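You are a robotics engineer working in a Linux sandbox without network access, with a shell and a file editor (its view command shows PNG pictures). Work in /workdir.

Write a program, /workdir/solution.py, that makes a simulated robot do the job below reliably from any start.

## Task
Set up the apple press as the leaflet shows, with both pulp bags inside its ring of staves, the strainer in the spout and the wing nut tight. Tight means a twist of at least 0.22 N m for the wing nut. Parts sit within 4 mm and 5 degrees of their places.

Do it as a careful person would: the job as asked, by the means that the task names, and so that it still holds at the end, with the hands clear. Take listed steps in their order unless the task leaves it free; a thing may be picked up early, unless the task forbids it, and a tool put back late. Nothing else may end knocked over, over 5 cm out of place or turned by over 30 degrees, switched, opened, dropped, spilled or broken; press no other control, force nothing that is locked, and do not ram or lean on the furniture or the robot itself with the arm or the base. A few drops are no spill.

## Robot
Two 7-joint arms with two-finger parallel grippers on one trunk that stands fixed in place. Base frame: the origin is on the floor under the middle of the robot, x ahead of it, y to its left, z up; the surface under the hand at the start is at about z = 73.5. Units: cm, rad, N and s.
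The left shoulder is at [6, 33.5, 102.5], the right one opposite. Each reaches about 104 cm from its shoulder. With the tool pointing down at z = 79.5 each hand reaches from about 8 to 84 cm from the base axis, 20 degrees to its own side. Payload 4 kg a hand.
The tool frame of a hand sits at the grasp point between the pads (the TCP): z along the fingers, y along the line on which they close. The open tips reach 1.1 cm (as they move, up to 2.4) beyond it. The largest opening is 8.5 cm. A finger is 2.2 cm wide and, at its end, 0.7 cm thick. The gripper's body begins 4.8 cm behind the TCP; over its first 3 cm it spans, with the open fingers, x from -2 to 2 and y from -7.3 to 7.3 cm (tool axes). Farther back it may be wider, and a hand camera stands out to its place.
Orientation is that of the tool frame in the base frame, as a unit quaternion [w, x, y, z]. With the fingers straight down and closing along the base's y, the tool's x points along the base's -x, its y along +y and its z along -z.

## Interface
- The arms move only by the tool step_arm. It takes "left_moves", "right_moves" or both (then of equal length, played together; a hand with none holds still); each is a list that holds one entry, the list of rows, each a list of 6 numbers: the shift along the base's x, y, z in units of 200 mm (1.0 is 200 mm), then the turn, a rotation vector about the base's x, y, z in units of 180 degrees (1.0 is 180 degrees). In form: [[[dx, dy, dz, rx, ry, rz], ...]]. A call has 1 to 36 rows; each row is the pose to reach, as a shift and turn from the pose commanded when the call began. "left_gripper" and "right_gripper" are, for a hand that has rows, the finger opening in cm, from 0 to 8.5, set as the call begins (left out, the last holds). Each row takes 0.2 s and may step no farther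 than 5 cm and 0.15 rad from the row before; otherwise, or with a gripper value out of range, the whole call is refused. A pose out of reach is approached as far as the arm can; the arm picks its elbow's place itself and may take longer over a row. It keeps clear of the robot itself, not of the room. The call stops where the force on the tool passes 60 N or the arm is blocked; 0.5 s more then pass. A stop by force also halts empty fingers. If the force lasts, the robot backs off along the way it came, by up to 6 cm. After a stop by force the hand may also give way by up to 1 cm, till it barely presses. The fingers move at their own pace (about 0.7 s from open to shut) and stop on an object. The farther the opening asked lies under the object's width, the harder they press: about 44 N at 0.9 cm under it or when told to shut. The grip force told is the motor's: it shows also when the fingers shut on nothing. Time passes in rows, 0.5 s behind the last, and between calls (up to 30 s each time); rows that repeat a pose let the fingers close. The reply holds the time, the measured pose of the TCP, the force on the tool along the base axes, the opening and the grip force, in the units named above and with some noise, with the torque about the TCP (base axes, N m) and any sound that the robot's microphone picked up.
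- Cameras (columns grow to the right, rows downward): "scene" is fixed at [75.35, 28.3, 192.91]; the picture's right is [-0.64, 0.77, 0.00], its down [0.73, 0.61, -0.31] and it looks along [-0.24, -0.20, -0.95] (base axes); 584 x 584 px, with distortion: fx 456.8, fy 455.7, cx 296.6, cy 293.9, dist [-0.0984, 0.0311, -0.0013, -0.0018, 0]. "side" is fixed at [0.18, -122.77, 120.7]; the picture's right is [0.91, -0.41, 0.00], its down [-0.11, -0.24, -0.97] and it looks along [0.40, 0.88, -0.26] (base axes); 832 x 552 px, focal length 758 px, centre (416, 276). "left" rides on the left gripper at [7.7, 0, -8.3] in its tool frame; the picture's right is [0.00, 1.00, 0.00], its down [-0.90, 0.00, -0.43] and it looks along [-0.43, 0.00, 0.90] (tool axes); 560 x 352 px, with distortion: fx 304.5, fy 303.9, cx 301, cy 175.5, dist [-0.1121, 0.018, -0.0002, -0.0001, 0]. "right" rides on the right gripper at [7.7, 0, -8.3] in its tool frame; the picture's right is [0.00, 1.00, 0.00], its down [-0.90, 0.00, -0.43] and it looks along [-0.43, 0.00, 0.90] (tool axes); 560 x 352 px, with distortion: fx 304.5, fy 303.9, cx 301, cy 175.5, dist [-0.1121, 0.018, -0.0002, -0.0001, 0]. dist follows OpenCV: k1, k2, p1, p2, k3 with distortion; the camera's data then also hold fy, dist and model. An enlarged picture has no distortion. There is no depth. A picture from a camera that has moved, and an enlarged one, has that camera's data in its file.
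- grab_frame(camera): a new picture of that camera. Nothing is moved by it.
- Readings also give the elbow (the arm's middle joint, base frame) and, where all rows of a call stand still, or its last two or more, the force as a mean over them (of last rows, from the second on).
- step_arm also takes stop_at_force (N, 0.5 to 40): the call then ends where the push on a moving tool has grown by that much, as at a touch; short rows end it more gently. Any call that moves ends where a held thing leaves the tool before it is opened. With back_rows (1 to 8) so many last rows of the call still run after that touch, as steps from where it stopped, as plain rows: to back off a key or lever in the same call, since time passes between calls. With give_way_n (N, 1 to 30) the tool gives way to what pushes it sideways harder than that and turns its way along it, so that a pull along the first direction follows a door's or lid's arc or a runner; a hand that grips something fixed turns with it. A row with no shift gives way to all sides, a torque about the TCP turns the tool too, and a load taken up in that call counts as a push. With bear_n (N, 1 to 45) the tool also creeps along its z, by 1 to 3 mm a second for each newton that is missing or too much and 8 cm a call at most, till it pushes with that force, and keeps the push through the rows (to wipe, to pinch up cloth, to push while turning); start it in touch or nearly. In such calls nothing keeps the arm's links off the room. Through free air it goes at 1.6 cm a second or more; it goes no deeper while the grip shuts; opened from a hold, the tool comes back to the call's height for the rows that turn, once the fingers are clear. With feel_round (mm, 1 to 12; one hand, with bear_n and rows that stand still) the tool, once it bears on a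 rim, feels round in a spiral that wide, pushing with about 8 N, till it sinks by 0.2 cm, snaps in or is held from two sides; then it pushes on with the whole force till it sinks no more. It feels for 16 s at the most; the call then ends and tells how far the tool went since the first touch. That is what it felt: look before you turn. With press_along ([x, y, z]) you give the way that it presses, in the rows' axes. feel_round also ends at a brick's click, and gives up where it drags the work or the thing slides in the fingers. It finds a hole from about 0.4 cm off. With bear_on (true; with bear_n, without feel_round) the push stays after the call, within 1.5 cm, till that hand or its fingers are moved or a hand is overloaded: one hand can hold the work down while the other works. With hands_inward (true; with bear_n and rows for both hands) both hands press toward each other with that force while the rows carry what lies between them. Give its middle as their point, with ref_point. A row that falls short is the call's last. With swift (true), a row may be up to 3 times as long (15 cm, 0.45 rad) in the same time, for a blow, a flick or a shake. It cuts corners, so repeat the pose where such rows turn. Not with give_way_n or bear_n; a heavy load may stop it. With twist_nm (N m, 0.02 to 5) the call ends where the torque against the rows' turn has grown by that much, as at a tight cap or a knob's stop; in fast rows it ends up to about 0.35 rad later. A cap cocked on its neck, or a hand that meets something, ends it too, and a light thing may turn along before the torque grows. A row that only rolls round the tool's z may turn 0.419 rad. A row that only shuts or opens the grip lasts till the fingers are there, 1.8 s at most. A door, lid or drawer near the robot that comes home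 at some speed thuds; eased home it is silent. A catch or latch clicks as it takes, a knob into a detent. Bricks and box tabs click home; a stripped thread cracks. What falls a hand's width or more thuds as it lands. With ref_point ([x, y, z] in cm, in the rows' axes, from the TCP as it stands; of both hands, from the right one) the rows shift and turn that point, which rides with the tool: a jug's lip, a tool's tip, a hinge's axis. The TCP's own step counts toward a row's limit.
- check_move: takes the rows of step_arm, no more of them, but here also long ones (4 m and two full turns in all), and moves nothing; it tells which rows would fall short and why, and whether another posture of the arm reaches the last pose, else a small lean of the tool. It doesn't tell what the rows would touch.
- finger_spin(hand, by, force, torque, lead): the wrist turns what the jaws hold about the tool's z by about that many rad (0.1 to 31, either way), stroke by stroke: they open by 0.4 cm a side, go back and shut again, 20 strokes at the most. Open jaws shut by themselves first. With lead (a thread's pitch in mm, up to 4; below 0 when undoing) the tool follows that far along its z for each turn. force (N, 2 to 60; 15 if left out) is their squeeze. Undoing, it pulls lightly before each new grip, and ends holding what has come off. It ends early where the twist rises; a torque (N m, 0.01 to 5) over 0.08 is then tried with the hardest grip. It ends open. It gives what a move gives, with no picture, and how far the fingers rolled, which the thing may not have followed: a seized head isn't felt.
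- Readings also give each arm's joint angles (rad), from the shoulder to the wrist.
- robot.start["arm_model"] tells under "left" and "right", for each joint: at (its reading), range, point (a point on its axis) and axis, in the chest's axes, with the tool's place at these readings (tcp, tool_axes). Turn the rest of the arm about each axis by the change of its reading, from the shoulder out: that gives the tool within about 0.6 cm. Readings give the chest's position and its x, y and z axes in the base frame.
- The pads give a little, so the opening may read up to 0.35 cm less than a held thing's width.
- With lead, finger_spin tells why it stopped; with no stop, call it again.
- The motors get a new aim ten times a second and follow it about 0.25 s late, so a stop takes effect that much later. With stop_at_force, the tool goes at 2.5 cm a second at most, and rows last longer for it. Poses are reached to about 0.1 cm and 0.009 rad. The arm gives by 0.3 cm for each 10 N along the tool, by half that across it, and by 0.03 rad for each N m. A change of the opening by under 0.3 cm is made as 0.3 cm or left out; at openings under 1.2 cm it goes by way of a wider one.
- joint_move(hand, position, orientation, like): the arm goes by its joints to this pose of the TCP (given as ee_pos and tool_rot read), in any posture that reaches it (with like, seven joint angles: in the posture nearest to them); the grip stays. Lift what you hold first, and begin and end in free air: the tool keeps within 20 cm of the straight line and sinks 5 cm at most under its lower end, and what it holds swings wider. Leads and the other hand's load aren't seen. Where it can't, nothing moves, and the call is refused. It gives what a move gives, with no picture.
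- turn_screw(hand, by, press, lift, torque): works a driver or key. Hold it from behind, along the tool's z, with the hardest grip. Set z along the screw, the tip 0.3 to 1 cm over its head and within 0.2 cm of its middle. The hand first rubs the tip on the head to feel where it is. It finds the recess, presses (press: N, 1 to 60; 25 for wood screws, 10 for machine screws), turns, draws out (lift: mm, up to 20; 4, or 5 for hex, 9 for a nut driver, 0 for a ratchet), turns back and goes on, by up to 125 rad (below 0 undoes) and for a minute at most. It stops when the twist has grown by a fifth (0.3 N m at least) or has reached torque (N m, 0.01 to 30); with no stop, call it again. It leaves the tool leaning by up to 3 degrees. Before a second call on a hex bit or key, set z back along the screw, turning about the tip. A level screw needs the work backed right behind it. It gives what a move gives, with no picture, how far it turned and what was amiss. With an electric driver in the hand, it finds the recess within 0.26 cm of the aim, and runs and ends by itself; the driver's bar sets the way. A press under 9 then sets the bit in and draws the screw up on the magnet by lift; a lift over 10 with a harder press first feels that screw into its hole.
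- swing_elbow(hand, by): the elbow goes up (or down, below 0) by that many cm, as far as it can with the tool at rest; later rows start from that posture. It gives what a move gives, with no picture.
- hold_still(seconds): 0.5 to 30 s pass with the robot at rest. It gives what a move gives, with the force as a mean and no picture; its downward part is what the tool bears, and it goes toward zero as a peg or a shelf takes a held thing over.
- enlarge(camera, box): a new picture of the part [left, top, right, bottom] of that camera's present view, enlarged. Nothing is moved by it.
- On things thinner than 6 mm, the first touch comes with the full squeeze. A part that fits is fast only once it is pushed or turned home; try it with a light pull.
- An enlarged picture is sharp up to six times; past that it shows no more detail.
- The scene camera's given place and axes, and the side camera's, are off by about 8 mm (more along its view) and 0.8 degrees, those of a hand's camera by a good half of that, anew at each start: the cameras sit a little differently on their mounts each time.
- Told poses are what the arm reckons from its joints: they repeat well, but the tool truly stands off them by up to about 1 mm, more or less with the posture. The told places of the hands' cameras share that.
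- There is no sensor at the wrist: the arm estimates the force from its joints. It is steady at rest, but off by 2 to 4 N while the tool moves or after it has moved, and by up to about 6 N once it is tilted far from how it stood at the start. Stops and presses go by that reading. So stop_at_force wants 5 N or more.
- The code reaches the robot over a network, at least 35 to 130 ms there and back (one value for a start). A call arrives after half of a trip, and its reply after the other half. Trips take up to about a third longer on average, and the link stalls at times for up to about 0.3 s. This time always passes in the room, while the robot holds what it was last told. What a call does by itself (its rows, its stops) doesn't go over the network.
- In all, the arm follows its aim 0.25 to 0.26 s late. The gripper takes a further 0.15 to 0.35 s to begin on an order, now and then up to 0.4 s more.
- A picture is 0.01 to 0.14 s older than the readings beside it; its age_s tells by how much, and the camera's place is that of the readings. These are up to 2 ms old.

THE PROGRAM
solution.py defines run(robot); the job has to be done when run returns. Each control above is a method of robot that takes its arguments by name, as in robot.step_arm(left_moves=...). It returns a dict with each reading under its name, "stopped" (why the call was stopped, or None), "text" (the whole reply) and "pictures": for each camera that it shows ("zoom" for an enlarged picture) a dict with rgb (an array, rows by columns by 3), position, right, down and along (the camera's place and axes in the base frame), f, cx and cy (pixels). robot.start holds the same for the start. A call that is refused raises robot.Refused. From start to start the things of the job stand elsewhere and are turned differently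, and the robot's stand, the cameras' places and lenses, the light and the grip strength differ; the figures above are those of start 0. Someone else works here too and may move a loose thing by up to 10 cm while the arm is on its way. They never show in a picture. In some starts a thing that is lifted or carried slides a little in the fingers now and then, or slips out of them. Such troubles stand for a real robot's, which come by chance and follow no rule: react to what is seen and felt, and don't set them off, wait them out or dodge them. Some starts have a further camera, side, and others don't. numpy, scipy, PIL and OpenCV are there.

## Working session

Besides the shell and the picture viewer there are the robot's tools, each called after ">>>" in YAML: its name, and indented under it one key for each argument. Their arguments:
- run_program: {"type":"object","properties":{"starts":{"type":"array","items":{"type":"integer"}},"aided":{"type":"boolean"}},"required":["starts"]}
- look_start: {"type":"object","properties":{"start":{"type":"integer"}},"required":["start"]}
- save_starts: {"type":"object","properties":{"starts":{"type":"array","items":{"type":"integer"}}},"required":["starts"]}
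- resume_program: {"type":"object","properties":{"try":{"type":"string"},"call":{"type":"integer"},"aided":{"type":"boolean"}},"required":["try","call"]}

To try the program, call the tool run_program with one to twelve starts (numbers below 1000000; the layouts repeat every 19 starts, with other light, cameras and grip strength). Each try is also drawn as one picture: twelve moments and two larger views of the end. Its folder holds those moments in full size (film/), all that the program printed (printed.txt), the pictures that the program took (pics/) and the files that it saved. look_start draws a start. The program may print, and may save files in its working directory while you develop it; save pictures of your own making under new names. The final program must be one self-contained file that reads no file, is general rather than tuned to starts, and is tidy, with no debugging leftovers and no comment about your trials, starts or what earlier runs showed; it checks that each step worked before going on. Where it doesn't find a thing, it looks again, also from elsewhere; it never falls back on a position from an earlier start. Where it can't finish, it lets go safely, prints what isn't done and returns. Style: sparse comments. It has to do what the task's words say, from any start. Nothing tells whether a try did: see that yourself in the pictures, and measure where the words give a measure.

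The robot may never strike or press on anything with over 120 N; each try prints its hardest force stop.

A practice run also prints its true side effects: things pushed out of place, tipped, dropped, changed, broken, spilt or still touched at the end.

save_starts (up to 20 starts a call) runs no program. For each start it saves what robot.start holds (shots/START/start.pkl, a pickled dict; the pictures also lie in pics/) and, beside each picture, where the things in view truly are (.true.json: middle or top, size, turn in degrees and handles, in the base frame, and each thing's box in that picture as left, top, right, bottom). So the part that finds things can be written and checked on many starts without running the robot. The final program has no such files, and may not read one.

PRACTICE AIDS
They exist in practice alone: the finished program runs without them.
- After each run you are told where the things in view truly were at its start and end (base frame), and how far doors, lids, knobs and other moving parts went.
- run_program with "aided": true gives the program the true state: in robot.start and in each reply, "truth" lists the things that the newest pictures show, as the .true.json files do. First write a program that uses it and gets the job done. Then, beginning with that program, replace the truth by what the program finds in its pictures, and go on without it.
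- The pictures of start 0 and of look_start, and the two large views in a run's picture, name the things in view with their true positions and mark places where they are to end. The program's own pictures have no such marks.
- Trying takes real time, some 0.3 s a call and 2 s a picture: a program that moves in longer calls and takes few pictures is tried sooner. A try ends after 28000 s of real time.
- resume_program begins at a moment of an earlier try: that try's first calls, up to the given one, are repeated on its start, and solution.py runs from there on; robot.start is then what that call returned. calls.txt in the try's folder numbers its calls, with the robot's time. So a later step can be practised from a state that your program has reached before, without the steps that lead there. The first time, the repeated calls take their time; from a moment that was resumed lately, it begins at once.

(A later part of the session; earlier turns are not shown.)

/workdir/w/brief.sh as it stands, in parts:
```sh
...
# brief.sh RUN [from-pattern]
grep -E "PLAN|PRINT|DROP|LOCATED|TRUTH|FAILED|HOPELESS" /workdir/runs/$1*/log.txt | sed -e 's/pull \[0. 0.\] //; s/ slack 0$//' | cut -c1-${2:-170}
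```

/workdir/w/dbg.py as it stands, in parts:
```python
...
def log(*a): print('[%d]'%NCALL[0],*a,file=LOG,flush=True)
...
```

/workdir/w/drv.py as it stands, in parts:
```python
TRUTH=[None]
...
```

>>> run_program:
  starts: [70,71,72,73,74,75,76,77,78,79]
  aided: true

```text
start 70: the program ran to its end; ended at 1604 s after 681 calls; force stops 0; side effects: none; picture: runs/026_start70/film.png
truly, at the start (base frame, cm): apple press pan middle [64.4, 13.7, 83.4], turned -92.0 degrees; beech stave middle [59.3, 34.9, 79.6], turned 11.0 degrees; beech stave middle [64.6, 35.9, 79.6], turned 11.0 degrees; beech stave middle [69.9, 37.0, 79.6], turned 11.0 degrees; beech stave middle [60.3, 29.8, 79.6], turned 11.0 degrees; beech stave middle [65.6, 30.8, 79.6], turned 11.0 degrees; beech stave middle [70.9, 31.9, 79.6], turned 11.0 degrees; beech stave middle [60.7, -3.1, 79.6], turned -18.0 degrees; beech stave middle [65.8, -4.8, 79.6], turned -18.0 degrees; beech stave middle [71.0, -6.5, 79.6], turned -18.0 degrees; beech stave middle [59.1, -8.1, 79.6], turned -18.0 degrees; beech stave middle [64.2, -9.8, 79.6], turned -18.0 degrees; beech stave middle [69.4, -11.4, 79.6], turned -18.0 degrees; apple pulp bag middle [44.6, 45.7, 76.5], turned -31.0 degrees; apple pulp bag middle [45.7, 58.8, 76.5], turned -105.0 degrees; spout strainer middle [43.2, 30.6, 75.8], turned -116.0 degrees
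truly, at the end (base frame, cm): apple press pan middle [64.4, 13.7, 83.4], turned -92.0 degrees; beech stave middle [67.4, 19.4, 84.0], turned -17.0 degrees; beech stave middle [70.0, 17.7, 84.0], turned -47.0 degrees; beech stave middle [71.4, 15.0, 84.0], turned -77.0 degrees; beech stave middle [63.8, 7.9, 84.0], turned -17.0 degrees; beech stave middle [66.9, 7.8, 84.0], turned -167.0 degrees; beech stave middle [69.7, 9.3, 84.0], turned 43.0 degrees; beech stave middle [61.5, 18.0, 84.0], turned 43.0 degrees; beech stave middle [64.3, 19.5, 84.0], turned 13.0 degrees; beech stave middle [71.3, 11.9, 84.0], turned 73.0 degrees; beech stave middle [59.9, 15.5, 84.0], turned -107.0 degrees; beech stave middle [59.7, 12.3, 84.0], turned -77.0 degrees; beech stave middle [61.2, 9.6, 84.0], turned -47.0 degrees; apple pulp bag middle [65.6, 16.5, 81.5], turned 86.0 degrees; apple pulp bag middle [65.5, 10.8, 81.5], turned -89.0 degrees; spout strainer middle [53.6, 14.1, 80.4], turned 88.0 degrees
[673] HOPELESS loop
[676] drops pulp  hoop seated 15 tight False

start 71: the program ran to its end; ended at 2903 s after 1125 calls; force stops 0; side effects: none; picture: runs/026_start71/film.png
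truly, at the start (base frame, cm): apple press pan middle [49.6, 13.1, 83.4], turned -97.0 degrees; beech stave middle [43.7, 35.7, 79.6], turned 4.0 degrees; beech stave middle [49.1, 36.1, 79.6], turned 4.0 degrees; beech stave middle [54.5, 36.4, 79.6], turned 4.0 degrees; beech stave middle [44.1, 30.5, 79.6], turned 4.0 degrees; beech stave middle [49.5, 30.9, 79.6], turned 4.0 degrees; beech stave middle [54.9, 31.2, 79.6], turned 4.0 degrees; beech stave middle [45.1, -2.9, 79.6], turned 0.0 degrees; beech stave middle [50.5, -2.9, 79.6], turned 0.0 degrees; beech stave middle [55.9, -2.9, 79.6], turned 0.0 degrees; beech stave middle [45.1, -8.1, 79.6], turned 0.0 degrees; beech stave middle [50.5, -8.1, 79.6], turned 0.0 degrees; beech stave middle [55.9, -8.1, 79.6], turned 0.0 degrees; apple pulp bag middle [33.8, 48.4, 76.5], turned -33.0 degrees; apple pulp bag middle [49.6, 47.5, 76.5], turned 75.0 degrees; spout strainer middle [33.0, 34.5, 75.8], turned -93.0 degrees
truly, at the end (base frame, cm): apple press pan middle [49.6, 13.1, 83.4], turned -97.0 degrees; beech stave middle [47.1, 17.7, 84.0], turned 38.0 degrees; beech stave middle [48.6, 34.7, 79.6], turned 14.0 degrees; beech stave middle [53.1, 18.5, 84.0], turned -21.0 degrees; beech stave middle [44.9, 12.2, 84.0], turned -82.0 degrees; beech stave middle [50.0, 18.9, 84.0], turned 8.0 degrees; beech stave middle [48.5, 7.5, 84.0], turned -23.0 degrees; beech stave middle [55.6, 16.6, 84.0], turned -52.0 degrees; beech stave middle [56.7, 13.7, 84.0], turned -82.0 degrees; beech stave middle [56.3, 10.7, 84.0], turned -112.0 degrees; beech stave middle [46.1, 9.3, 84.0], turned -53.0 degrees; beech stave middle [51.6, 7.0, 84.0], turned -173.0 degrees; beech stave middle [54.5, 8.2, 84.0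], turned -142.0 degrees; apple pulp bag middle [51.2, 15.8, 81.5], turned 80.0 degrees; apple pulp bag middle [50.4, 10.2, 81.5], turned -96.0 degrees; spout strainer middle [38.9, 14.5, 80.4], turned -97.0 degrees
[839] HOPELESS there is no way to bring the stave to its place
[1124] drops pulp  hoop block wing  seated 20 tight True

start 72: the program ran to its end; ended at 3411 s after 1088 calls; force stops 1, the hardest at 84 N; side effects: none; picture: runs/026_start72/film.png
truly, at the start (base frame, cm): apple press pan middle [63.2, 16.6, 83.4], turned -96.0 degrees; beech stave middle [54.5, 38.5, 79.6], turned -1.0 degrees; beech stave middle [59.9, 38.4, 79.6], turned -1.0 degrees; beech stave middle [65.3, 38.3, 79.6], turned -1.0 degrees; beech stave middle [54.4, 33.3, 79.6], turned -1.0 degrees; beech stave middle [59.8, 33.2, 79.6], turned -1.0 degrees; beech stave middle [65.2, 33.1, 79.6], turned -1.0 degrees; beech stave middle [50.0, -6.4, 79.6], turned 31.0 degrees; beech stave middle [54.6, -3.7, 79.6], turned 31.0 degrees; beech stave middle [59.3, -0.9, 79.6], turned 31.0 degrees; beech stave middle [52.6, -10.9, 79.6], turned 31.0 degrees; beech stave middle [57.3, -8.2, 79.6], turned 31.0 degrees; beech stave middle [61.9, -5.4, 79.6], turned 31.0 degrees; apple pulp bag middle [46.5, 51.9, 76.5], turned -156.0 degrees; apple pulp bag middle [55.0, 62.2, 76.5], turned -180.0 degrees; spout strainer middle [43.5, 38.8, 75.8], turned -79.0 degrees
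truly, at the end (base frame, cm): apple press pan middle [63.2, 16.6, 83.4], turned -96.0 degrees; beech stave middle [58.6, 18.8, 84.0], turned -111.0 degrees; beech stave middle [63.5, 22.4, 84.0], turned 9.0 degrees; beech stave middle [69.1, 20.2, 84.0], turned 128.0 degrees; beech stave middle [61.8, -5.3, 79.6], turned 31.0 degrees; beech stave middle [59.7, 12.8, 84.0], turned -51.0 degrees; beech stave middle [65.2, 10.7, 84.0], turned -171.0 degrees; beech stave middle [58.5, 15.6, 84.0], turned -81.0 degrees; beech stave middle [62.2, 11.0, 84.0], turned 159.0 degrees; beech stave middle [68.0, 11.9, 84.0], turned 39.0 degrees; beech stave middle [60.6, 21.3, 84.0], turned 39.0 degrees; beech stave middle [66.6, 22.1, 84.0], turned 159.0 degrees; beech stave middle [70.2, 17.4, 84.0], turned -81.0 degrees; apple pulp bag middle [64.9, 19.3, 81.5], turned 82.0 degrees; apple pulp bag middle [64.3, 13.7, 81.5], turned -94.0 degrees; spout strainer middle [52.5, 17.9, 80.4], turned -96.0 degrees
[896] HOPELESS loop
[1077] HOPELESS there is no way to bring the wing nut to its place
[1078] drops hoop plate block wing  seated 20 tight False

start 73: the program ran to its end; ended at 361 s after 135 calls; force stops 0; side effects: none; picture: runs/026_start73/film.png
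truly, at the start (base frame, cm): apple press pan middle [65.0, 12.9, 83.4], turned -85.0 degrees; beech stave middle [60.4, 37.7, 79.6], turned -8.0 degrees; beech stave middle [65.7, 36.9, 79.6], turned -8.0 degrees; beech stave middle [71.0, 36.1, 79.6], turned -8.0 degrees; beech stave middle [59.6, 32.6, 79.6], turned -8.0 degrees; beech stave middle [64.9, 31.8, 79.6], turned -8.0 degrees; beech stave middle [70.3, 31.0, 79.6], turned -8.0 degrees; beech stave middle [59.4, -4.1, 79.6], turned -4.0 degrees; beech stave middle [64.7, -4.4, 79.6], turned -4.0 degrees; beech stave middle [70.1, -4.8, 79.6], turned -4.0 degrees; beech stave middle [59.0, -9.2, 79.6], turned -4.0 degrees; beech stave middle [64.4, -9.6, 79.6], turned -4.0 degrees; beech stave middle [69.8, -10.0, 79.6], turned -4.0 degrees; apple pulp bag middle [57.1, 56.9, 76.5], turned 71.0 degrees; apple pulp bag middle [42.0, 49.3, 76.5], turned 131.0 degrees; spout strainer middle [51.4, 36.6, 75.8], turned -90.0 degrees
truly, at the end (base frame, cm): apple press pan middle [65.0, 12.9, 83.4], turned -85.0 degrees; beech stave middle [60.4, 37.7, 79.6], turned -8.0 degrees; beech stave middle [65.7, 36.9, 79.6], turned -8.0 degrees; beech stave middle [71.0, 36.1, 79.6], turned -8.0 degrees; beech stave middle [59.6, 32.6, 79.6], turned -8.0 degrees; beech stave middle [64.9, 31.8, 79.6], turned -8.0 degrees; beech stave middle [70.3, 31.0, 79.6], turned -8.0 degrees; beech stave middle [59.4, -4.1, 79.6], turned -4.0 degrees; beech stave middle [64.7, -4.4, 79.6], turned -4.0 degrees; beech stave middle [70.1, -4.8, 79.6], turned -4.0 degrees; beech stave middle [59.0, -9.2, 79.6], turned -4.0 degrees; beech stave middle [64.4, -9.6, 79.6], turned -4.0 degrees; beech stave middle [69.8,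 -10.0, 79.6], turned -4.0 degrees; apple pulp bag middle [62.1, 56.8, 76.5], turned 76.0 degrees; apple pulp bag middle [48.1, 55.6, 75.5], turned -26.0 degrees; spout strainer middle [54.2, 11.9, 80.4], turned 95.0 degrees
[133] HOPELESS there is no way to bring the pulp bag to its place
[134] drops pulp  pulp  seated 2 tight False

start 74: the program ran to its end; ended at 1581 s after 601 calls; force stops 0; side effects: none; picture: runs/026_start74/film.png
truly, at the start (base frame, cm): apple press pan middle [60.6, 16.2, 83.4], turned 89.0 degrees; beech stave middle [54.4, 40.6, 79.6], turned -7.0 degrees; beech stave middle [59.8, 39.9, 79.6], turned -7.0 degrees; beech stave middle [65.2, 39.2, 79.6], turned -7.0 degrees; beech stave middle [53.8, 35.4, 79.6], turned -7.0 degrees; beech stave middle [59.2, 34.8, 79.6], turned -7.0 degrees; beech stave middle [64.5, 34.1, 79.6], turned -7.0 degrees; beech stave middle [52.1, -6.0, 79.6], turned 15.0 degrees; beech stave middle [57.3, -4.6, 79.6], turned 15.0 degrees; beech stave middle [62.5, -3.2, 79.6], turned 15.0 degrees; beech stave middle [53.5, -11.0, 79.6], turned 15.0 degrees; beech stave middle [58.7, -9.6, 79.6], turned 15.0 degrees; beech stave middle [63.9, -8.2, 79.6], turned 15.0 degrees; apple pulp bag middle [49.7, 49.3, 76.5], turned 107.0 degrees; apple pulp bag middle [45.9, 63.4, 76.5], turned 63.0 degrees; spout strainer middle [42.5, 32.1, 75.8], turned -93.0 degrees
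truly, at the end (base frame, cm): apple press pan middle [60.6, 16.2, 83.4], turned 89.0 degrees; beech stave middle [57.8, 10.6, 84.0], turned -16.0 degrees; beech stave middle [60.8, 10.4, 84.0], turned -166.0 degrees; beech stave middle [65.2, 14.6, 84.0], turned -106.0 degrees; beech stave middle [61.1, 22.0, 84.0], turned -16.0 degrees; beech stave middle [63.8, 20.4, 84.0], turned -46.0 degrees; beech stave middle [65.3, 17.7, 84.0], turned 104.0 degrees; beech stave middle [55.3, 20.6, 84.0], turned -136.0 degrees; beech stave middle [58.0, 22.1, 84.0], turned -166.0 degrees; beech stave middle [63.6, 11.9, 84.0], turned 44.0 degrees; beech stave middle [53.7, 17.9, 84.0], turned -106.0 degrees; beech stave middle [53.6, 14.9, 84.0], turned -76.0 degrees; beech stave middle [55.1, 12.1, 84.0], turned -46.0 degrees; apple pulp bag middle [59.6, 19.1, 81.5], turned 88.0 degrees; apple pulp bag middle [59.4, 13.4, 81.5], turned -91.0 degrees; spout strainer middle [71.4, 16.0, 80.4], turned -91.0 degrees
[597] HOPELESS there is no way to bring the wing nut to its place
[598] drops pulp  hoop plate block wing  seated 20 tight False

start 75: the program ran to its end; ended at 1758 s after 729 calls; force stops 0; side effects: none; picture: runs/026_start75/film.png
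truly, at the start (base frame, cm): apple press pan middle [64.3, 1.6, 83.4], turned -89.0 degrees; beech stave middle [58.9, 24.6, 79.6], turned -6.0 degrees; beech stave middle [64.3, 24.0, 79.6], turned -6.0 degrees; beech stave middle [69.7, 23.5, 79.6], turned -6.0 degrees; beech stave middle [58.4, 19.4, 79.6], turned -6.0 degrees; beech stave middle [63.7, 18.9, 79.6], turned -6.0 degrees; beech stave middle [69.1, 18.3, 79.6], turned -6.0 degrees; beech stave middle [61.6, -14.8, 79.6], turned 5.0 degrees; beech stave middle [67.0, -14.4, 79.6], turned 5.0 degrees; beech stave middle [72.4, -13.9, 79.6], turned 5.0 degrees; beech stave middle [62.0, -20.0, 79.6], turned 5.0 degrees; beech stave middle [67.4, -19.5, 79.6], turned 5.0 degrees; beech stave middle [72.8, -19.1, 79.6], turned 5.0 degrees; apple pulp bag middle [51.0, 36.7, 76.5], turned -177.0 degrees; apple pulp bag middle [53.3, 49.5, 76.5], turned -110.0 degrees; spout strainer middle [51.7, 21.9, 75.8], turned -89.0 degrees
truly, at the end (base frame, cm): apple press pan middle [64.3, 1.6, 83.4], turned -89.0 degrees; beech stave middle [63.8, 7.3, 84.0], turned 16.0 degrees; beech stave middle [64.0, -4.2, 84.0], turned -14.0 degrees; beech stave middle [69.6, 5.9, 84.0], turned -44.0 degrees; beech stave middle [61.3, -2.7, 84.0], turned -44.0 degrees; beech stave middle [66.9, 7.4, 84.0], turned -14.0 degrees; beech stave middle [71.2, 3.2, 84.0], turned -74.0 degrees; beech stave middle [61.2, 5.7, 84.0], turned 46.0 degrees; beech stave middle [67.1, -4.1, 84.0], turned 16.0 degrees; beech stave middle [71.3, 0.2, 84.0], turned 76.0 degrees; beech stave middle [59.6, 3.0, 84.0], turned -104.0 degrees; beech stave middle [59.7, -0.1, 84.0], turned 106.0 degrees; beech stave middle [69.8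, -2.6, 84.0], turned 46.0 degrees; apple pulp bag middle [65.8, -1.3, 81.5], turned -85.0 degrees; apple pulp bag middle [65.5, 4.4, 81.5], turned 90.0 degrees; spout strainer middle [53.5, 1.4, 80.4], turned 91.0 degrees
[721] drops pulp  hoop plate block wing  seated 20 tight True

start 76: the program ran to its end; ended at 1769 s after 688 calls; force stops 0; side effects: bp plate was dropped, not set down; bp nut was dropped, not set down; bp pulp1 was dropped, not set down; bp pulp2 was dropped, not set down; picture: runs/026_start76/film.png
truly, at the start (base frame, cm): apple press pan middle [54.5, 2.1, 83.4], turned -90.0 degrees; beech stave middle [46.2, 31.7, 79.6], turned 6.0 degrees; beech stave middle [51.5, 32.3, 79.6], turned 6.0 degrees; beech stave middle [56.9, 32.9, 79.6], turned 6.0 degrees; beech stave middle [46.8, 26.5, 79.6], turned 6.0 degrees; beech stave middle [52.1, 27.1, 79.6], turned 6.0 degrees; beech stave middle [57.5, 27.7, 79.6], turned 6.0 degrees; beech stave middle [34.9, -14.0, 79.6], turned 1.0 degrees; beech stave middle [40.3, -13.9, 79.6], turned 1.0 degrees; beech stave middle [45.7, -13.8, 79.6], turned 1.0 degrees; beech stave middle [35.0, -19.2, 79.6], turned 1.0 degrees; beech stave middle [40.4, -19.1, 79.6], turned 1.0 degrees; beech stave middle [45.8, -19.0, 79.6], turned 1.0 degrees; apple pulp bag middle [34.2, 8.1, 76.5], turned 154.0 degrees; apple pulp bag middle [33.6, 53.8, 76.5], turned 16.0 degrees; spout strainer middle [34.6, 27.8, 75.8], turned -95.0 degrees
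truly, at the end (base frame, cm): apple press pan middle [54.5, 2.1, 83.4], turned -90.0 degrees; beech stave middle [51.5, 6.4, 84.0], turned -135.0 degrees; beech stave middle [57.3, -3.7, 84.0], turned 15.0 degrees; beech stave middle [61.5, 3.7, 84.0], turned -75.0 degrees; beech stave middle [54.2, -3.7, 84.0], turned 165.0 degrees; beech stave middle [60.0, 6.4, 84.0], turned 135.0 degrees; beech stave middle [61.5, 0.5, 84.0], turned 75.0 degrees; beech stave middle [54.2, 7.9, 84.0], turned -165.0 degrees; beech stave middle [51.5, -2.1, 84.0], turned 135.0 degrees; beech stave middle [60.0, -2.2, 84.0], turned -135.0 degrees; beech stave middle [50.0, 3.7, 84.0], turned -105.0 degrees; beech stave middle [50.0, 0.6, 84.0], turned 105.0 degrees; beech stave middle [57.3, 7.9, 84.0], turned 165.0 degrees; apple pulp bag middle [55.9, 4.9, 81.5], turned 88.0 degrees; apple pulp bag middle [55.7, -0.8, 81.5], turned -88.0 degrees; spout strainer middle [43.7, 2.2, 80.4], turned 90.0 degrees
[687] drops pulp  pulp  hoop plate block wing  seated 20 tight True

start 77: the program ran to its end; ended at 447 s after 172 calls; force stops 0; side effects: none; picture: runs/026_start77/film.png
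truly, at the start (base frame, cm): apple press pan middle [55.6, 8.3, 83.4], turned -89.0 degrees; beech stave middle [49.2, 37.0, 79.6], turned -10.0 degrees; beech stave middle [54.5, 36.1, 79.6], turned -10.0 degrees; beech stave middle [59.8, 35.2, 79.6], turned -10.0 degrees; beech stave middle [48.3, 31.9, 79.6], turned -10.0 degrees; beech stave middle [53.6, 31.0, 79.6], turned -10.0 degrees; beech stave middle [59.0, 30.1, 79.6], turned -10.0 degrees; beech stave middle [46.8, -8.7, 79.6], turned -5.0 degrees; beech stave middle [52.2, -9.2, 79.6], turned -5.0 degrees; beech stave middle [57.5, -9.6, 79.6], turned -5.0 degrees; beech stave middle [46.4, -13.9, 79.6], turned -5.0 degrees; beech stave middle [51.7, -14.3, 79.6], turned -5.0 degrees; beech stave middle [57.1, -14.8, 79.6], turned -5.0 degrees; apple pulp bag middle [74.3, 44.7, 76.5], turned 99.0 degrees; apple pulp bag middle [77.5, 31.7, 76.5], turned 54.0 degrees; spout strainer middle [37.0, 34.1, 75.8], turned -78.0 degrees
truly, at the end (base frame, cm): apple press pan middle [55.6, 8.3, 83.4], turned -89.0 degrees; beech stave middle [49.2, 37.0, 79.6], turned -10.0 degrees; beech stave middle [54.5, 36.1, 79.6], turned -10.0 degrees; beech stave middle [59.8, 35.2, 79.6], turned -10.0 degrees; beech stave middle [48.3, 31.9, 79.6], turned -10.0 degrees; beech stave middle [53.6, 31.0, 79.6], turned -10.0 degrees; beech stave middle [59.0, 30.1, 79.6], turned -10.0 degrees; beech stave middle [46.8, -8.7, 79.6], turned -5.0 degrees; beech stave middle [52.2, -9.2, 79.6], turned -5.0 degrees; beech stave middle [57.5, -9.6, 79.6], turned -5.0 degrees; beech stave middle [46.4, -13.9, 79.6], turned -5.0 degrees; beech stave middle [51.7, -14.3, 79.6], turned -5.0 degrees; beech stave middle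 [57.1, -14.8, 79.6], turned -5.0 degrees; apple pulp bag middle [53.8, 22.6, 75.5], turned -28.0 degrees; apple pulp bag middle [56.9, 5.4, 81.5], turned -89.0 degrees; spout strainer middle [44.8, 8.2, 80.4], turned 91.0 degrees
[168] HOPELESS there is no way to bring the pulp bag to its place
[171] drops pulp  pulp  seated 3 tight False

start 78: the program ran to its end; ended at 510 s after 186 calls; force stops 0; side effects: none; picture: runs/026_start78/film.png
truly, at the start (base frame, cm): apple press pan middle [53.0, 4.7, 83.4], turned -97.0 degrees; beech stave middle [49.4, 26.2, 79.6], turned -1.0 degrees; beech stave middle [54.8, 26.0, 79.6], turned -1.0 degrees; beech stave middle [60.2, 25.9, 79.6], turned -1.0 degrees; beech stave middle [49.3, 21.0, 79.6], turned -1.0 degrees; beech stave middle [54.7, 20.8, 79.6], turned -1.0 degrees; beech stave middle [60.1, 20.7, 79.6], turned -1.0 degrees; beech stave middle [38.8, -12.5, 79.6], turned 2.0 degrees; beech stave middle [44.2, -12.3, 79.6], turned 2.0 degrees; beech stave middle [49.6, -12.2, 79.6], turned 2.0 degrees; beech stave middle [39.0, -17.7, 79.6], turned 2.0 degrees; beech stave middle [44.4, -17.5, 79.6], turned 2.0 degrees; beech stave middle [49.8, -17.4, 79.6], turned 2.0 degrees; apple pulp bag middle [30.9, 35.7, 76.5], turned -60.0 degrees; apple pulp bag middle [44.6, 45.8, 76.5], turned 163.0 degrees; spout strainer middle [41.1, 28.3, 75.8], turned -93.0 degrees
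truly, at the end (base frame, cm): apple press pan middle [53.0, 4.7, 83.4], turned -97.0 degrees; beech stave middle [49.4, 26.2, 79.6], turned -1.0 degrees; beech stave middle [54.8, 26.0, 79.6], turned -1.0 degrees; beech stave middle [60.2, 25.9, 79.6], turned -1.0 degrees; beech stave middle [49.3, 21.0, 79.6], turned -1.0 degrees; beech stave middle [54.7, 20.8, 79.6], turned -1.0 degrees; beech stave middle [60.1, 20.7, 79.6], turned -1.0 degrees; beech stave middle [38.8, -12.5, 79.6], turned 2.0 degrees; beech stave middle [44.2, -12.3, 79.6], turned 2.0 degrees; beech stave middle [49.6, -12.2, 79.6], turned 2.0 degrees; beech stave middle [39.0, -17.7, 79.6], turned 2.0 degrees; beech stave middle [44.4, -17.5, 79.6], turned 2.0 degrees; beech stave middle [49.8, -17.4, 79.6], turned 2.0 degrees; apple pulp bag middle [39.6, 34.3, 75.5], turned 41.0 degrees; apple pulp bag middle [48.9, 38.6, 76.5], turned -177.0 degrees; spout strainer middle [38.4, 17.8, 74.8], turned -84.0 degrees
[130] HOPELESS there is no way to bring the strainer to its place
[184] HOPELESS there is no way to bring the pulp bag to its place
[185] drops strai* pulp  seated 2 tight False

start 79: the program ran to its end; ended at 1763 s after 686 calls; force stops 0; side effects: none; picture: runs/026_start79/film.png
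truly, at the start (base frame, cm): apple press pan middle [55.5, 10.6, 83.4], turned -94.0 degrees; beech stave middle [53.9, 32.7, 79.6], turned 12.0 degrees; beech stave middle [59.2, 33.9, 79.6], turned 12.0 degrees; beech stave middle [64.5, 35.0, 79.6], turned 12.0 degrees; beech stave middle [55.0, 27.6, 79.6], turned 12.0 degrees; beech stave middle [60.3, 28.8, 79.6], turned 12.0 degrees; beech stave middle [65.6, 30.0, 79.6], turned 12.0 degrees; beech stave middle [54.3, -6.6, 79.6], turned 7.0 degrees; beech stave middle [59.6, -6.0, 79.6], turned 7.0 degrees; beech stave middle [65.0, -5.3, 79.6], turned 7.0 degrees; beech stave middle [54.9, -11.8, 79.6], turned 7.0 degrees; beech stave middle [60.3, -11.1, 79.6], turned 7.0 degrees; beech stave middle [65.6, -10.5, 79.6], turned 7.0 degrees; apple pulp bag middle [65.9, 44.7, 76.5], turned 102.0 degrees; apple pulp bag middle [54.3, 46.6, 76.5], turned -47.0 degrees; spout strainer middle [43.1, 36.0, 75.8], turned -128.0 degrees
truly, at the end (base frame, cm): apple press pan middle [55.5, 10.6, 83.4], turned -94.0 degrees; beech stave middle [54.7, 4.9, 84.0], turned -19.0 degrees; beech stave middle [57.8, 4.6, 84.0], turned 11.0 degrees; beech stave middle [60.6, 6.0, 84.0], turned 41.0 degrees; beech stave middle [61.2, 14.5, 84.0], turned -49.0 degrees; beech stave middle [62.5, 11.7, 84.0], turned 101.0 degrees; beech stave middle [62.3, 8.5, 84.0], turned -109.0 degrees; beech stave middle [52.8, 15.0, 84.0], turned 41.0 degrees; beech stave middle [55.5, 16.4, 84.0], turned -169.0 degrees; beech stave middle [58.6, 16.2, 84.0], turned -19.0 degrees; beech stave middle [51.0, 12.5, 84.0], turned 71.0 degrees; beech stave middle [50.8, 9.3, 84.0], turned -79.0 degrees; beech stave middle [52.1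, 6.6, 84.0], turned 131.0 degrees; apple pulp bag middle [56.9, 13.3, 81.5], turned 84.0 degrees; apple pulp bag middle [56.5, 7.6, 81.5], turned -92.0 degrees; spout strainer middle [44.7, 11.3, 80.4], turned 86.0 degrees
[683] HOPELESS the wing nut is not to be found
[685] drops hoop plate block block* wing  seated 20 tight False
```

```bash
cd /workdir; cat > w/brief2.sh <<'E'
#!/bin/bash
# only the parts of the log round troubles
grep -E "PLAN|PRINT|DROP|LOCATED|TRUTH|FAILED" /workdir/runs/$1*/log.txt | grep -v "Trouble.*dropped" | awk '/PLAN/{ if(p||/table.*->.*(table|air|rack|tray)|air/){print} if(/-> pan/&&p==1)p=0; next} {print; p=1}' | sed -e 's/pull \[0. 0.\] //; s/ slack 0$//; s/PRINT Trouble: the /!/; s/PLAN //; s/pulp bag/bag/; s/wing nut/nut/; s/ cost / c/; s/\([0-9]\.[0-9]\)[0-9]*/\1/g; s/\(LOCATED [a-z]* \)([^t]*\(t[0-9.]*\))/\1\2/; s/TRUTH.*err/err/; s/([^t)]*t\([0-9]*\)[^)]*)/\1/g' | awk '/ err /{printf " err %s",$NF; next} /DROP/{printf "\n%s",$0; next} {printf " | %s",$0}' | cut -c1-${2:-600}; echo
E
sed -i 's/| sed -e/| sed -e "\/DROP\/s\/(\\([^y]*\\)y.*\/\\1\/" -e/' w/brief2.sh; chmod +x w/brief2.sh; for s in 70 71 72 73 74; do echo -n "== $s"; w/brief2.sh 026_start$s 800; done
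```

```text
== 70
[89] DROP bag swing 58.5 42.2 98.1  | [106] LOCATED bag t0.0 [59.4 46.8 76.5 ] table err 0.1 | [106] bag left c1.8 w 3.9 g 41 table 20 -> pan 20
[373] DROP hoop swing 64.5 -18.1 101.6  | [393] LOCATED hoop t0.0 [ 65.5  -38.0  74.5 ] table | [393] TRUTH hoop None  | [393] hoop right c2.4 w 1.4 g 11 table 10 -> pan 10 | [439] !pan does not take the hoop | [461] LOCATED pan t0.0 [64.3 13.7 83.3] table err 0.1 | [461] hoop right c2.6 w 1.4 g 13 table 20 -> pan 20 | [504] !pan does not take the hoop | [526] LOCATED pan t0.0 [64.3 13.7 83.3] table err 0.1 | [526] hoop right c2.7 w 1.4 g 3 table 20 -> pan 20 | [532] !hoop was missed | [551] LOCATED hoop t0.0 [ 65.5 -37.9  74.5 ] table | [551] TRUTH hoop None  | [551] hoop right c2.7 w 1.4 g 1 table 10 -> pan 10 | [597] !pan does not take the hoop | [617] LOCATED pan t0.0 [64.3 13.7 83.3] table err 0.0 | [617] hoop right c3.9 w 1.4 g 15 table 30 -> pan 30 | [665] !pan does not take the hoo

== 71
[110] DROP bag swing 48.6 31.0 93.9  | [127] LOCATED bag t61.2 [47.0 33.1 84.9 ] table err 0.1 | [127] bag right c8.8 w 6.0 g 99 table 35 -> air 90 | [141] bag left c2.2 w 3.9 g 5 air 20 -> pan 20 | [307] !stave has been moved | [564] LOCATED stave t0.0 [49.3 30.2 79.  ] table err 0.6 | [564] stave left c0.8 w 1.2 g 1 table 10 -> pan 10 | [591] !stave has been moved | [805] LOCATED stave t90.0 [48.0 -9.8 74.6 ] table err 19.6 | [805] stave left c0.5 w 1.2 g 1 rack 10 -> pan 10 | [839] PRINT HOPELESS there is no way to bring the stave to its place | [839] hoop left c0.5 w 1.4 g 0 table 0 -> pan 0
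[849] DROP hoop up 51.1 -24.8 83.5  | [866] LOCATED hoop t0.0 [ 51.0 -24.6  74.5 ] table | [866] TRUTH hoop None  | [866] hoop right c0.7 w 1.4 g 0 table 0 -> pan 0
[914] DROP block swing 36.3 -2.0 98.3  | [931] LOCATED block t0.0 [34.4  -0.3 75.3 ] table | [931] TRUTH block None  | [931] block left c0.2 w 4.8 g 1 table 10 -> pan 10
[974] DROP nut up 32.7 -15.2 86.1  | [990] LOCATED nut t89.4 [ 44.5 -28.5  74.9] table | [990] TRUTH nut None  | [990] nut right c5.5 w 2.1 g 49 table 3 -> air 90 | [1003] nut left c0.5 w 8.0 g 4 air 10 -> pan 10 | [1124] PRINT drops pulp  hoop block wing  seated 20 tight True

== 72 | [332] stave right c7.1 w 1.2 g 46 rack 50 -> air 50 | [348] stave left c1.4 w 1.2 g 5 air 30 -> rack 30 | [371] stave left c7.9 w 2.2 g 40 rack 50 -> air 50 | [385] stave right c2.8 w 2.2 g 21 air 40 -> rack 40 | [404] stave left c6.7 w 1.2 g 46 rack 50 -> air 50 | [418] stave right c1.4 w 1.2 g 5 air 30 -> rack 30 | [439] stave left c6.8 w 1.2 g 46 rack 50 -> air 50 | [455] stave right c1.4 w 1.2 g 5 air 30 -> rack 30 | [477] stave left c6.7 w 1.2 g 46 rack 50 -> air 50 | [492] stave right c1.4 w 1.2 g 5 air 30 -> rack 30 | [514] stave left c6.8 w 1.2 g 46 rack 50 -> air 50 | [530] stave right c1.4 w 1.2 g 5 air 30 -> rack 30 | [552] stave left c6.7 w 1.2 g 46 rack 50 -> air 50 | [567] stave right c1.4 w 1.2 g 5 air 30 -> rack 30 | [588] stave left c6.8 w 1.2 g 46 rack 50 -> air 50 | [
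[906] DROP hoop up 62.7 -25.1 103.5  | [923] LOCATED hoop t0.0 [ 61.1  -24.8  74.5 ] table | [923] TRUTH hoop None  | [923] hoop right c1.9 w 1.4 g 11 table 10 -> pan 10
[952] DROP plate up 69.2 56.0 82.1  | [969] LOCATED plate t0.0 [69.0 56.1  75.2 ] table | [969] TRUTH plate None  | [969] plate left c1.0 w 3.2 g 2 table 10 -> pan 10
[994] DROP block up 43.5 13.2 88.5  | [1011] LOCATED block t0.0 [44.5  3.2 75.3 ] table | [1011] TRUTH block None  | [1011] block left c0.2 w 4.8 g 1 table 10 -> pan 10
[1057] DROP nut swing 64.3 16.5 101.4  | [1077] LOCATED nut t31.9 [61.7 19.3 88.2] table | [1077] TRUTH nut None  | [1077] PRINT HOPELESS there is no way to bring the nut to its place | [1078] PRINT drops hoop plate block wing  seated 20 tight False

== 73
[90] DROP bag swing 44.3 48.1 97.9  | [107] LOCATED bag t90.0 [48.1  55.6 75.5 ] table err 0.0 | [107] bag left c1.6 w 3.9 g 41 table 20 -> pan 20
[116] DROP bag up 57.9 57.2 95.8  | [133] LOCATED bag t90.0 [48.0 55.7  75.5 ] table err 0.1 | [133] PRINT HOPELESS there is no way to bring the bag to its place | [134] PRINT drops pulp  pulp  seated 2 tight False

== 74
[107] DROP bag swing 53.7 43.2 96.4  | [124] LOCATED bag t90.0 [47.   52.1 75.5 ] table err 0.0 | [124] bag right c11.7 w 6.0 g 101 table 67 -> air 90 | [140] bag left c2.1 w 3.9 g 5 air 20 -> pan 20
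[379] DROP hoop up 63.7 -24.4 82.2  | [396] LOCATED hoop t0.0 [ 63.5  -24.3  74.5 ] table | [396] TRUTH hoop None  | [396] hoop right c1.4 w 1.4 g 11 table 10 -> pan 10 | [420] !plate has been moved | [437] LOCATED plate t0.0 [83.2 48.6 75.2 ] table | [437] TRUTH plate None  | [437] plate left c1.2 w 3.2 g 4 table 20 -> pan 20
[446] DROP plate swing 78.3 34.6 97.8  | [463] LOCATED plate t0.0 [79.5 36.9 75.2 ] table | [463] TRUTH plate None  | [463] plate left c1.0 w 3.2 g 1 table 10 -> pan 10
[491] DROP block up 43.0 -13.6 92.2  | [508] LOCATED block t0.0 [ 46.5 -23.2  75.3 ] table | [508] TRUTH block None  | [508] block left c0.2 w 4.8 g 2 table 10 -> pan 10
[549] DROP nut up 42.9 -2.1 93.6  | [597] LOCATED nut t16.3 [41.6 29.6 76.  ] table | [597] TRUTH nut None  | [597] PRINT HOPELESS there is no way to bring the nut to its place | [598] PRINT drops pulp  hoop plate block wing  seated 20 tight False
```

```bash
cd /workdir; for s in 75 76 77 78 79; do echo -n "== $s"; w/brief2.sh 026_start$s 600; done; cat w/o1.txt; grep -v "^ " w/o2.txt
```

```text
== 75
[132] DROP bag up 53.2 49.4 82.2  | [149] LOCATED bag t0.0 [55.7 48.6 76.5 ] table err 0.1 | [149] bag left c1.6 w 3.9 g 5 table 20 -> pan 20
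[404] DROP hoop up 47.7 -44.2 87.2  | [421] LOCATED hoop t0.0 [ 48.2 -44.5  74.5] table | [421] TRUTH hoop None  | [421] hoop right c0.9 w 1.4 g 10 table 0 -> pan 0
[451] DROP plate swing 72.8 32.7 98.6  | [468] LOCATED plate t0.0 [78.2 35.4 75.2 ] table | [468] TRUTH plate None  | [468] plate left c1.0 w 3.2 g 1 table 10 -> pan 10
[497] DROP block up 43.3 -22.2 89.7  | [514] LOCATED block t0.0 [ 44.4 -23.7  75.3 ] table | [514] TRUTH block None  | [514] block left c0.2 w 4.8 g 2 table 10 -> pan 10
[558] DROP nut up 52.0 -24.7 92.3  | [574] LOCATED nut t53.7 [ 73.6 -40.9  74.8] table | [574] TRUTH nut None  | [574] nut right c4.5 w 8.0 g 9 table 8 -> table 45 | [589] nut right c5.7 w 2.1 g 48 table 3 -> air 90 | [602] nut left c0.5 w 8.0 g 4 air 10 -> pan 10 | [721] PRINT drops pulp  hoop plate block wing  seated 20 tight True

== 76 | [87] !bag has been moved | [104] LOCATED bag t0.0 [40.2 13.6  76.5 ] table err 0.0 | [104] bag left c1.9 w 3.9 g 41 table 20 -> pan 20
[115] DROP bag up 40.1 13.5 90.9  | [132] LOCATED bag t0.0 [39.9 17.4 76.5 ] table err 0.0 | [132] bag left c2.1 w 3.9 g 29 table 20 -> pan 20
[141] DROP bag up 33.6 53.7 91.0  | [158] LOCATED bag t0.0 [36.5 50.9 76.5 ] table err 0.0 | [158] bag left c2.1 w 3.9 g 30 table 28 -> pan 28
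[410] DROP hoop up 50.8 -37.7 82.2  | [427] LOCATED hoop t0.0 [ 51.0 -37.8  74.5 ] table | [427] TRUTH hoop None  | [427] hoop right c0.8 w 1.4 g 10 table 0 -> pan 0
[454] DROP plate up 65.0 47.5 96.1  | [471] LOCATED plate t0.0 [65.4  47.5 75.2 ] table | [471] TRUTH plate None  | [471] plate left c1.0 w 3.2 g 1 table 10 -> pan 10
[497] DROP block swing 42.1 -21.0 98.2  | [514] LOCATED block t0.0 [ 41.4 -35.9  75.3 ] table | [514] TRUTH block None  | [514] block right c0.4 w 4.8 g 0 table 0 -> pan 0
[561] DROP nut swing 35.7 -0.5 91.0  | [577] LOCATED nut t0.0 [29.9 -9.2 75.1] table | [577] TRUTH nut None  | [577] nut left c0.0 w 8.0 g 5 table 0 -> pan 0 | [687] PRINT drops pulp  pulp  hoop plate block wing  seated 20 tight True

== 77
[91] DROP bag swing 70.4 23.0 95.9  | [108] LOCATED bag t90.0 [75.4 17.8 75.5 ] table err 0.0 | [108] bag left c3.1 w 3.9 g 5 table 20 -> pan 20
[118] DROP bag swing 58.3 12.6 97.0  | [135] LOCATED bag t90.0 [53.7 22.5 75.5 ] table err 0.0 | [135] bag left c7.7 w 6.0 g 66 table 0 -> air 90 | [147] bag right c1.9 w 3.9 g 29 air 20 -> pan 20 | [168] PRINT HOPELESS there is no way to bring the bag to its place | [171] PRINT drops pulp  pulp  seated 3 tight False

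== 78 | [72] !strainer slipped out of the fingers | [130] LOCATED strainer t83.9 [50.4  1.5 80.8] table err 21.1 | [130] PRINT HOPELESS there is no way to bring the strainer to its place | [130] bag left c1.6 w 3.9 g 17 table 20 -> pan 20
[141] DROP bag swing 33.4 35.6 95.0  | [158] LOCATED bag t90.0 [39.6 34.3  75.5 ] table err 0.0 | [158] bag left c1.8 w 3.9 g 5 table 20 -> pan 20 | [167] !bag was missed | [184] LOCATED bag t90.0 [39.6 34.2 75.5 ] table err 0.0 | [184] PRINT HOPELESS there is no way to bring the bag to its place | [185] PRINT drops strai* pulp  seated 2 tight False

== 79
[340] DROP hoop up 63.9 -31.1 96.9  | [357] LOCATED hoop t0.0 [ 64.8 -31.3  74.5 ] table | [357] TRUTH hoop None  | [357] hoop right c0.8 w 1.4 g 10 table 0 -> pan 0
[384] DROP plate up 41.4 58.0 90.9  | [401] LOCATED plate t0.0 [43.7 59.9 75.2 ] table | [401] TRUTH plate None  | [401] plate left c1.0 w 3.2 g 1 table 10 -> pan 10
[426] DROP block up 43.2 -30.3 90.9  | [443] LOCATED block t0.0 [ 42.2 -30.4  75.3 ] table | [443] TRUTH block None  | [443] block left c0.2 w 4.8 g 1 table 10 -> pan 10 | [451] !block slipped out of the fingers | [468] LOCATED block t0.0 [ 45.9 -21.5  75.3 ] table | [468] TRUTH block None  | [468] block left c0.0 w 4.8 g 0 table 0 -> pan 0
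[511] DROP nut swing 41.9 -1.7 92.0  | [683] TRUTH nut None  | [683] PRINT HOPELESS the nut is not to be found | [685] PRINT drops hoop plate block block* wing  seated 20 tight False

  bag 7 rest 0 near 9.0 block pan 44 NOWAY
  bag 13 rest 2 near 2.0 pan pan 15 NOWAY
  bag 25 rest 1 near 0.8 pan pan 14 NOWAY
  bag 35 rest 1 near 0.4 rack pan 28 *l3:pan NOWAY
bag [('air pan', 20), ('*pan air pan', 16), ('pan', 10), ('air tab pan', 7), ('NOWAY', 3), ('*pan air tab pan', 2), ('*pan NOWAY', 1), ('tab pan', 1)] 875s
block [('pan', 57), ('air pan', 3)] 46s
nut [('air pan', 30), ('pan', 25), ('NOWAY', 5)] 66s
strainer [('NOWAY', 20), ('pan', 20), ('air pan', 12), ('tra pan', 6), ('air tra pan', 2)] 37s
stave [('pan', 34), ('*pan NOWAY', 15), ('rac pan', 7), ('NOWAY', 2), ('rac *pan NOWAY', 2)] 95s
plate [('pan', 59), ('NOWAY', 1)] 279s
hoop [('pan', 59), ('NOWAY', 1)] 71s
washer [('pan', 54), ('NOWAY', 6)] 156s
```

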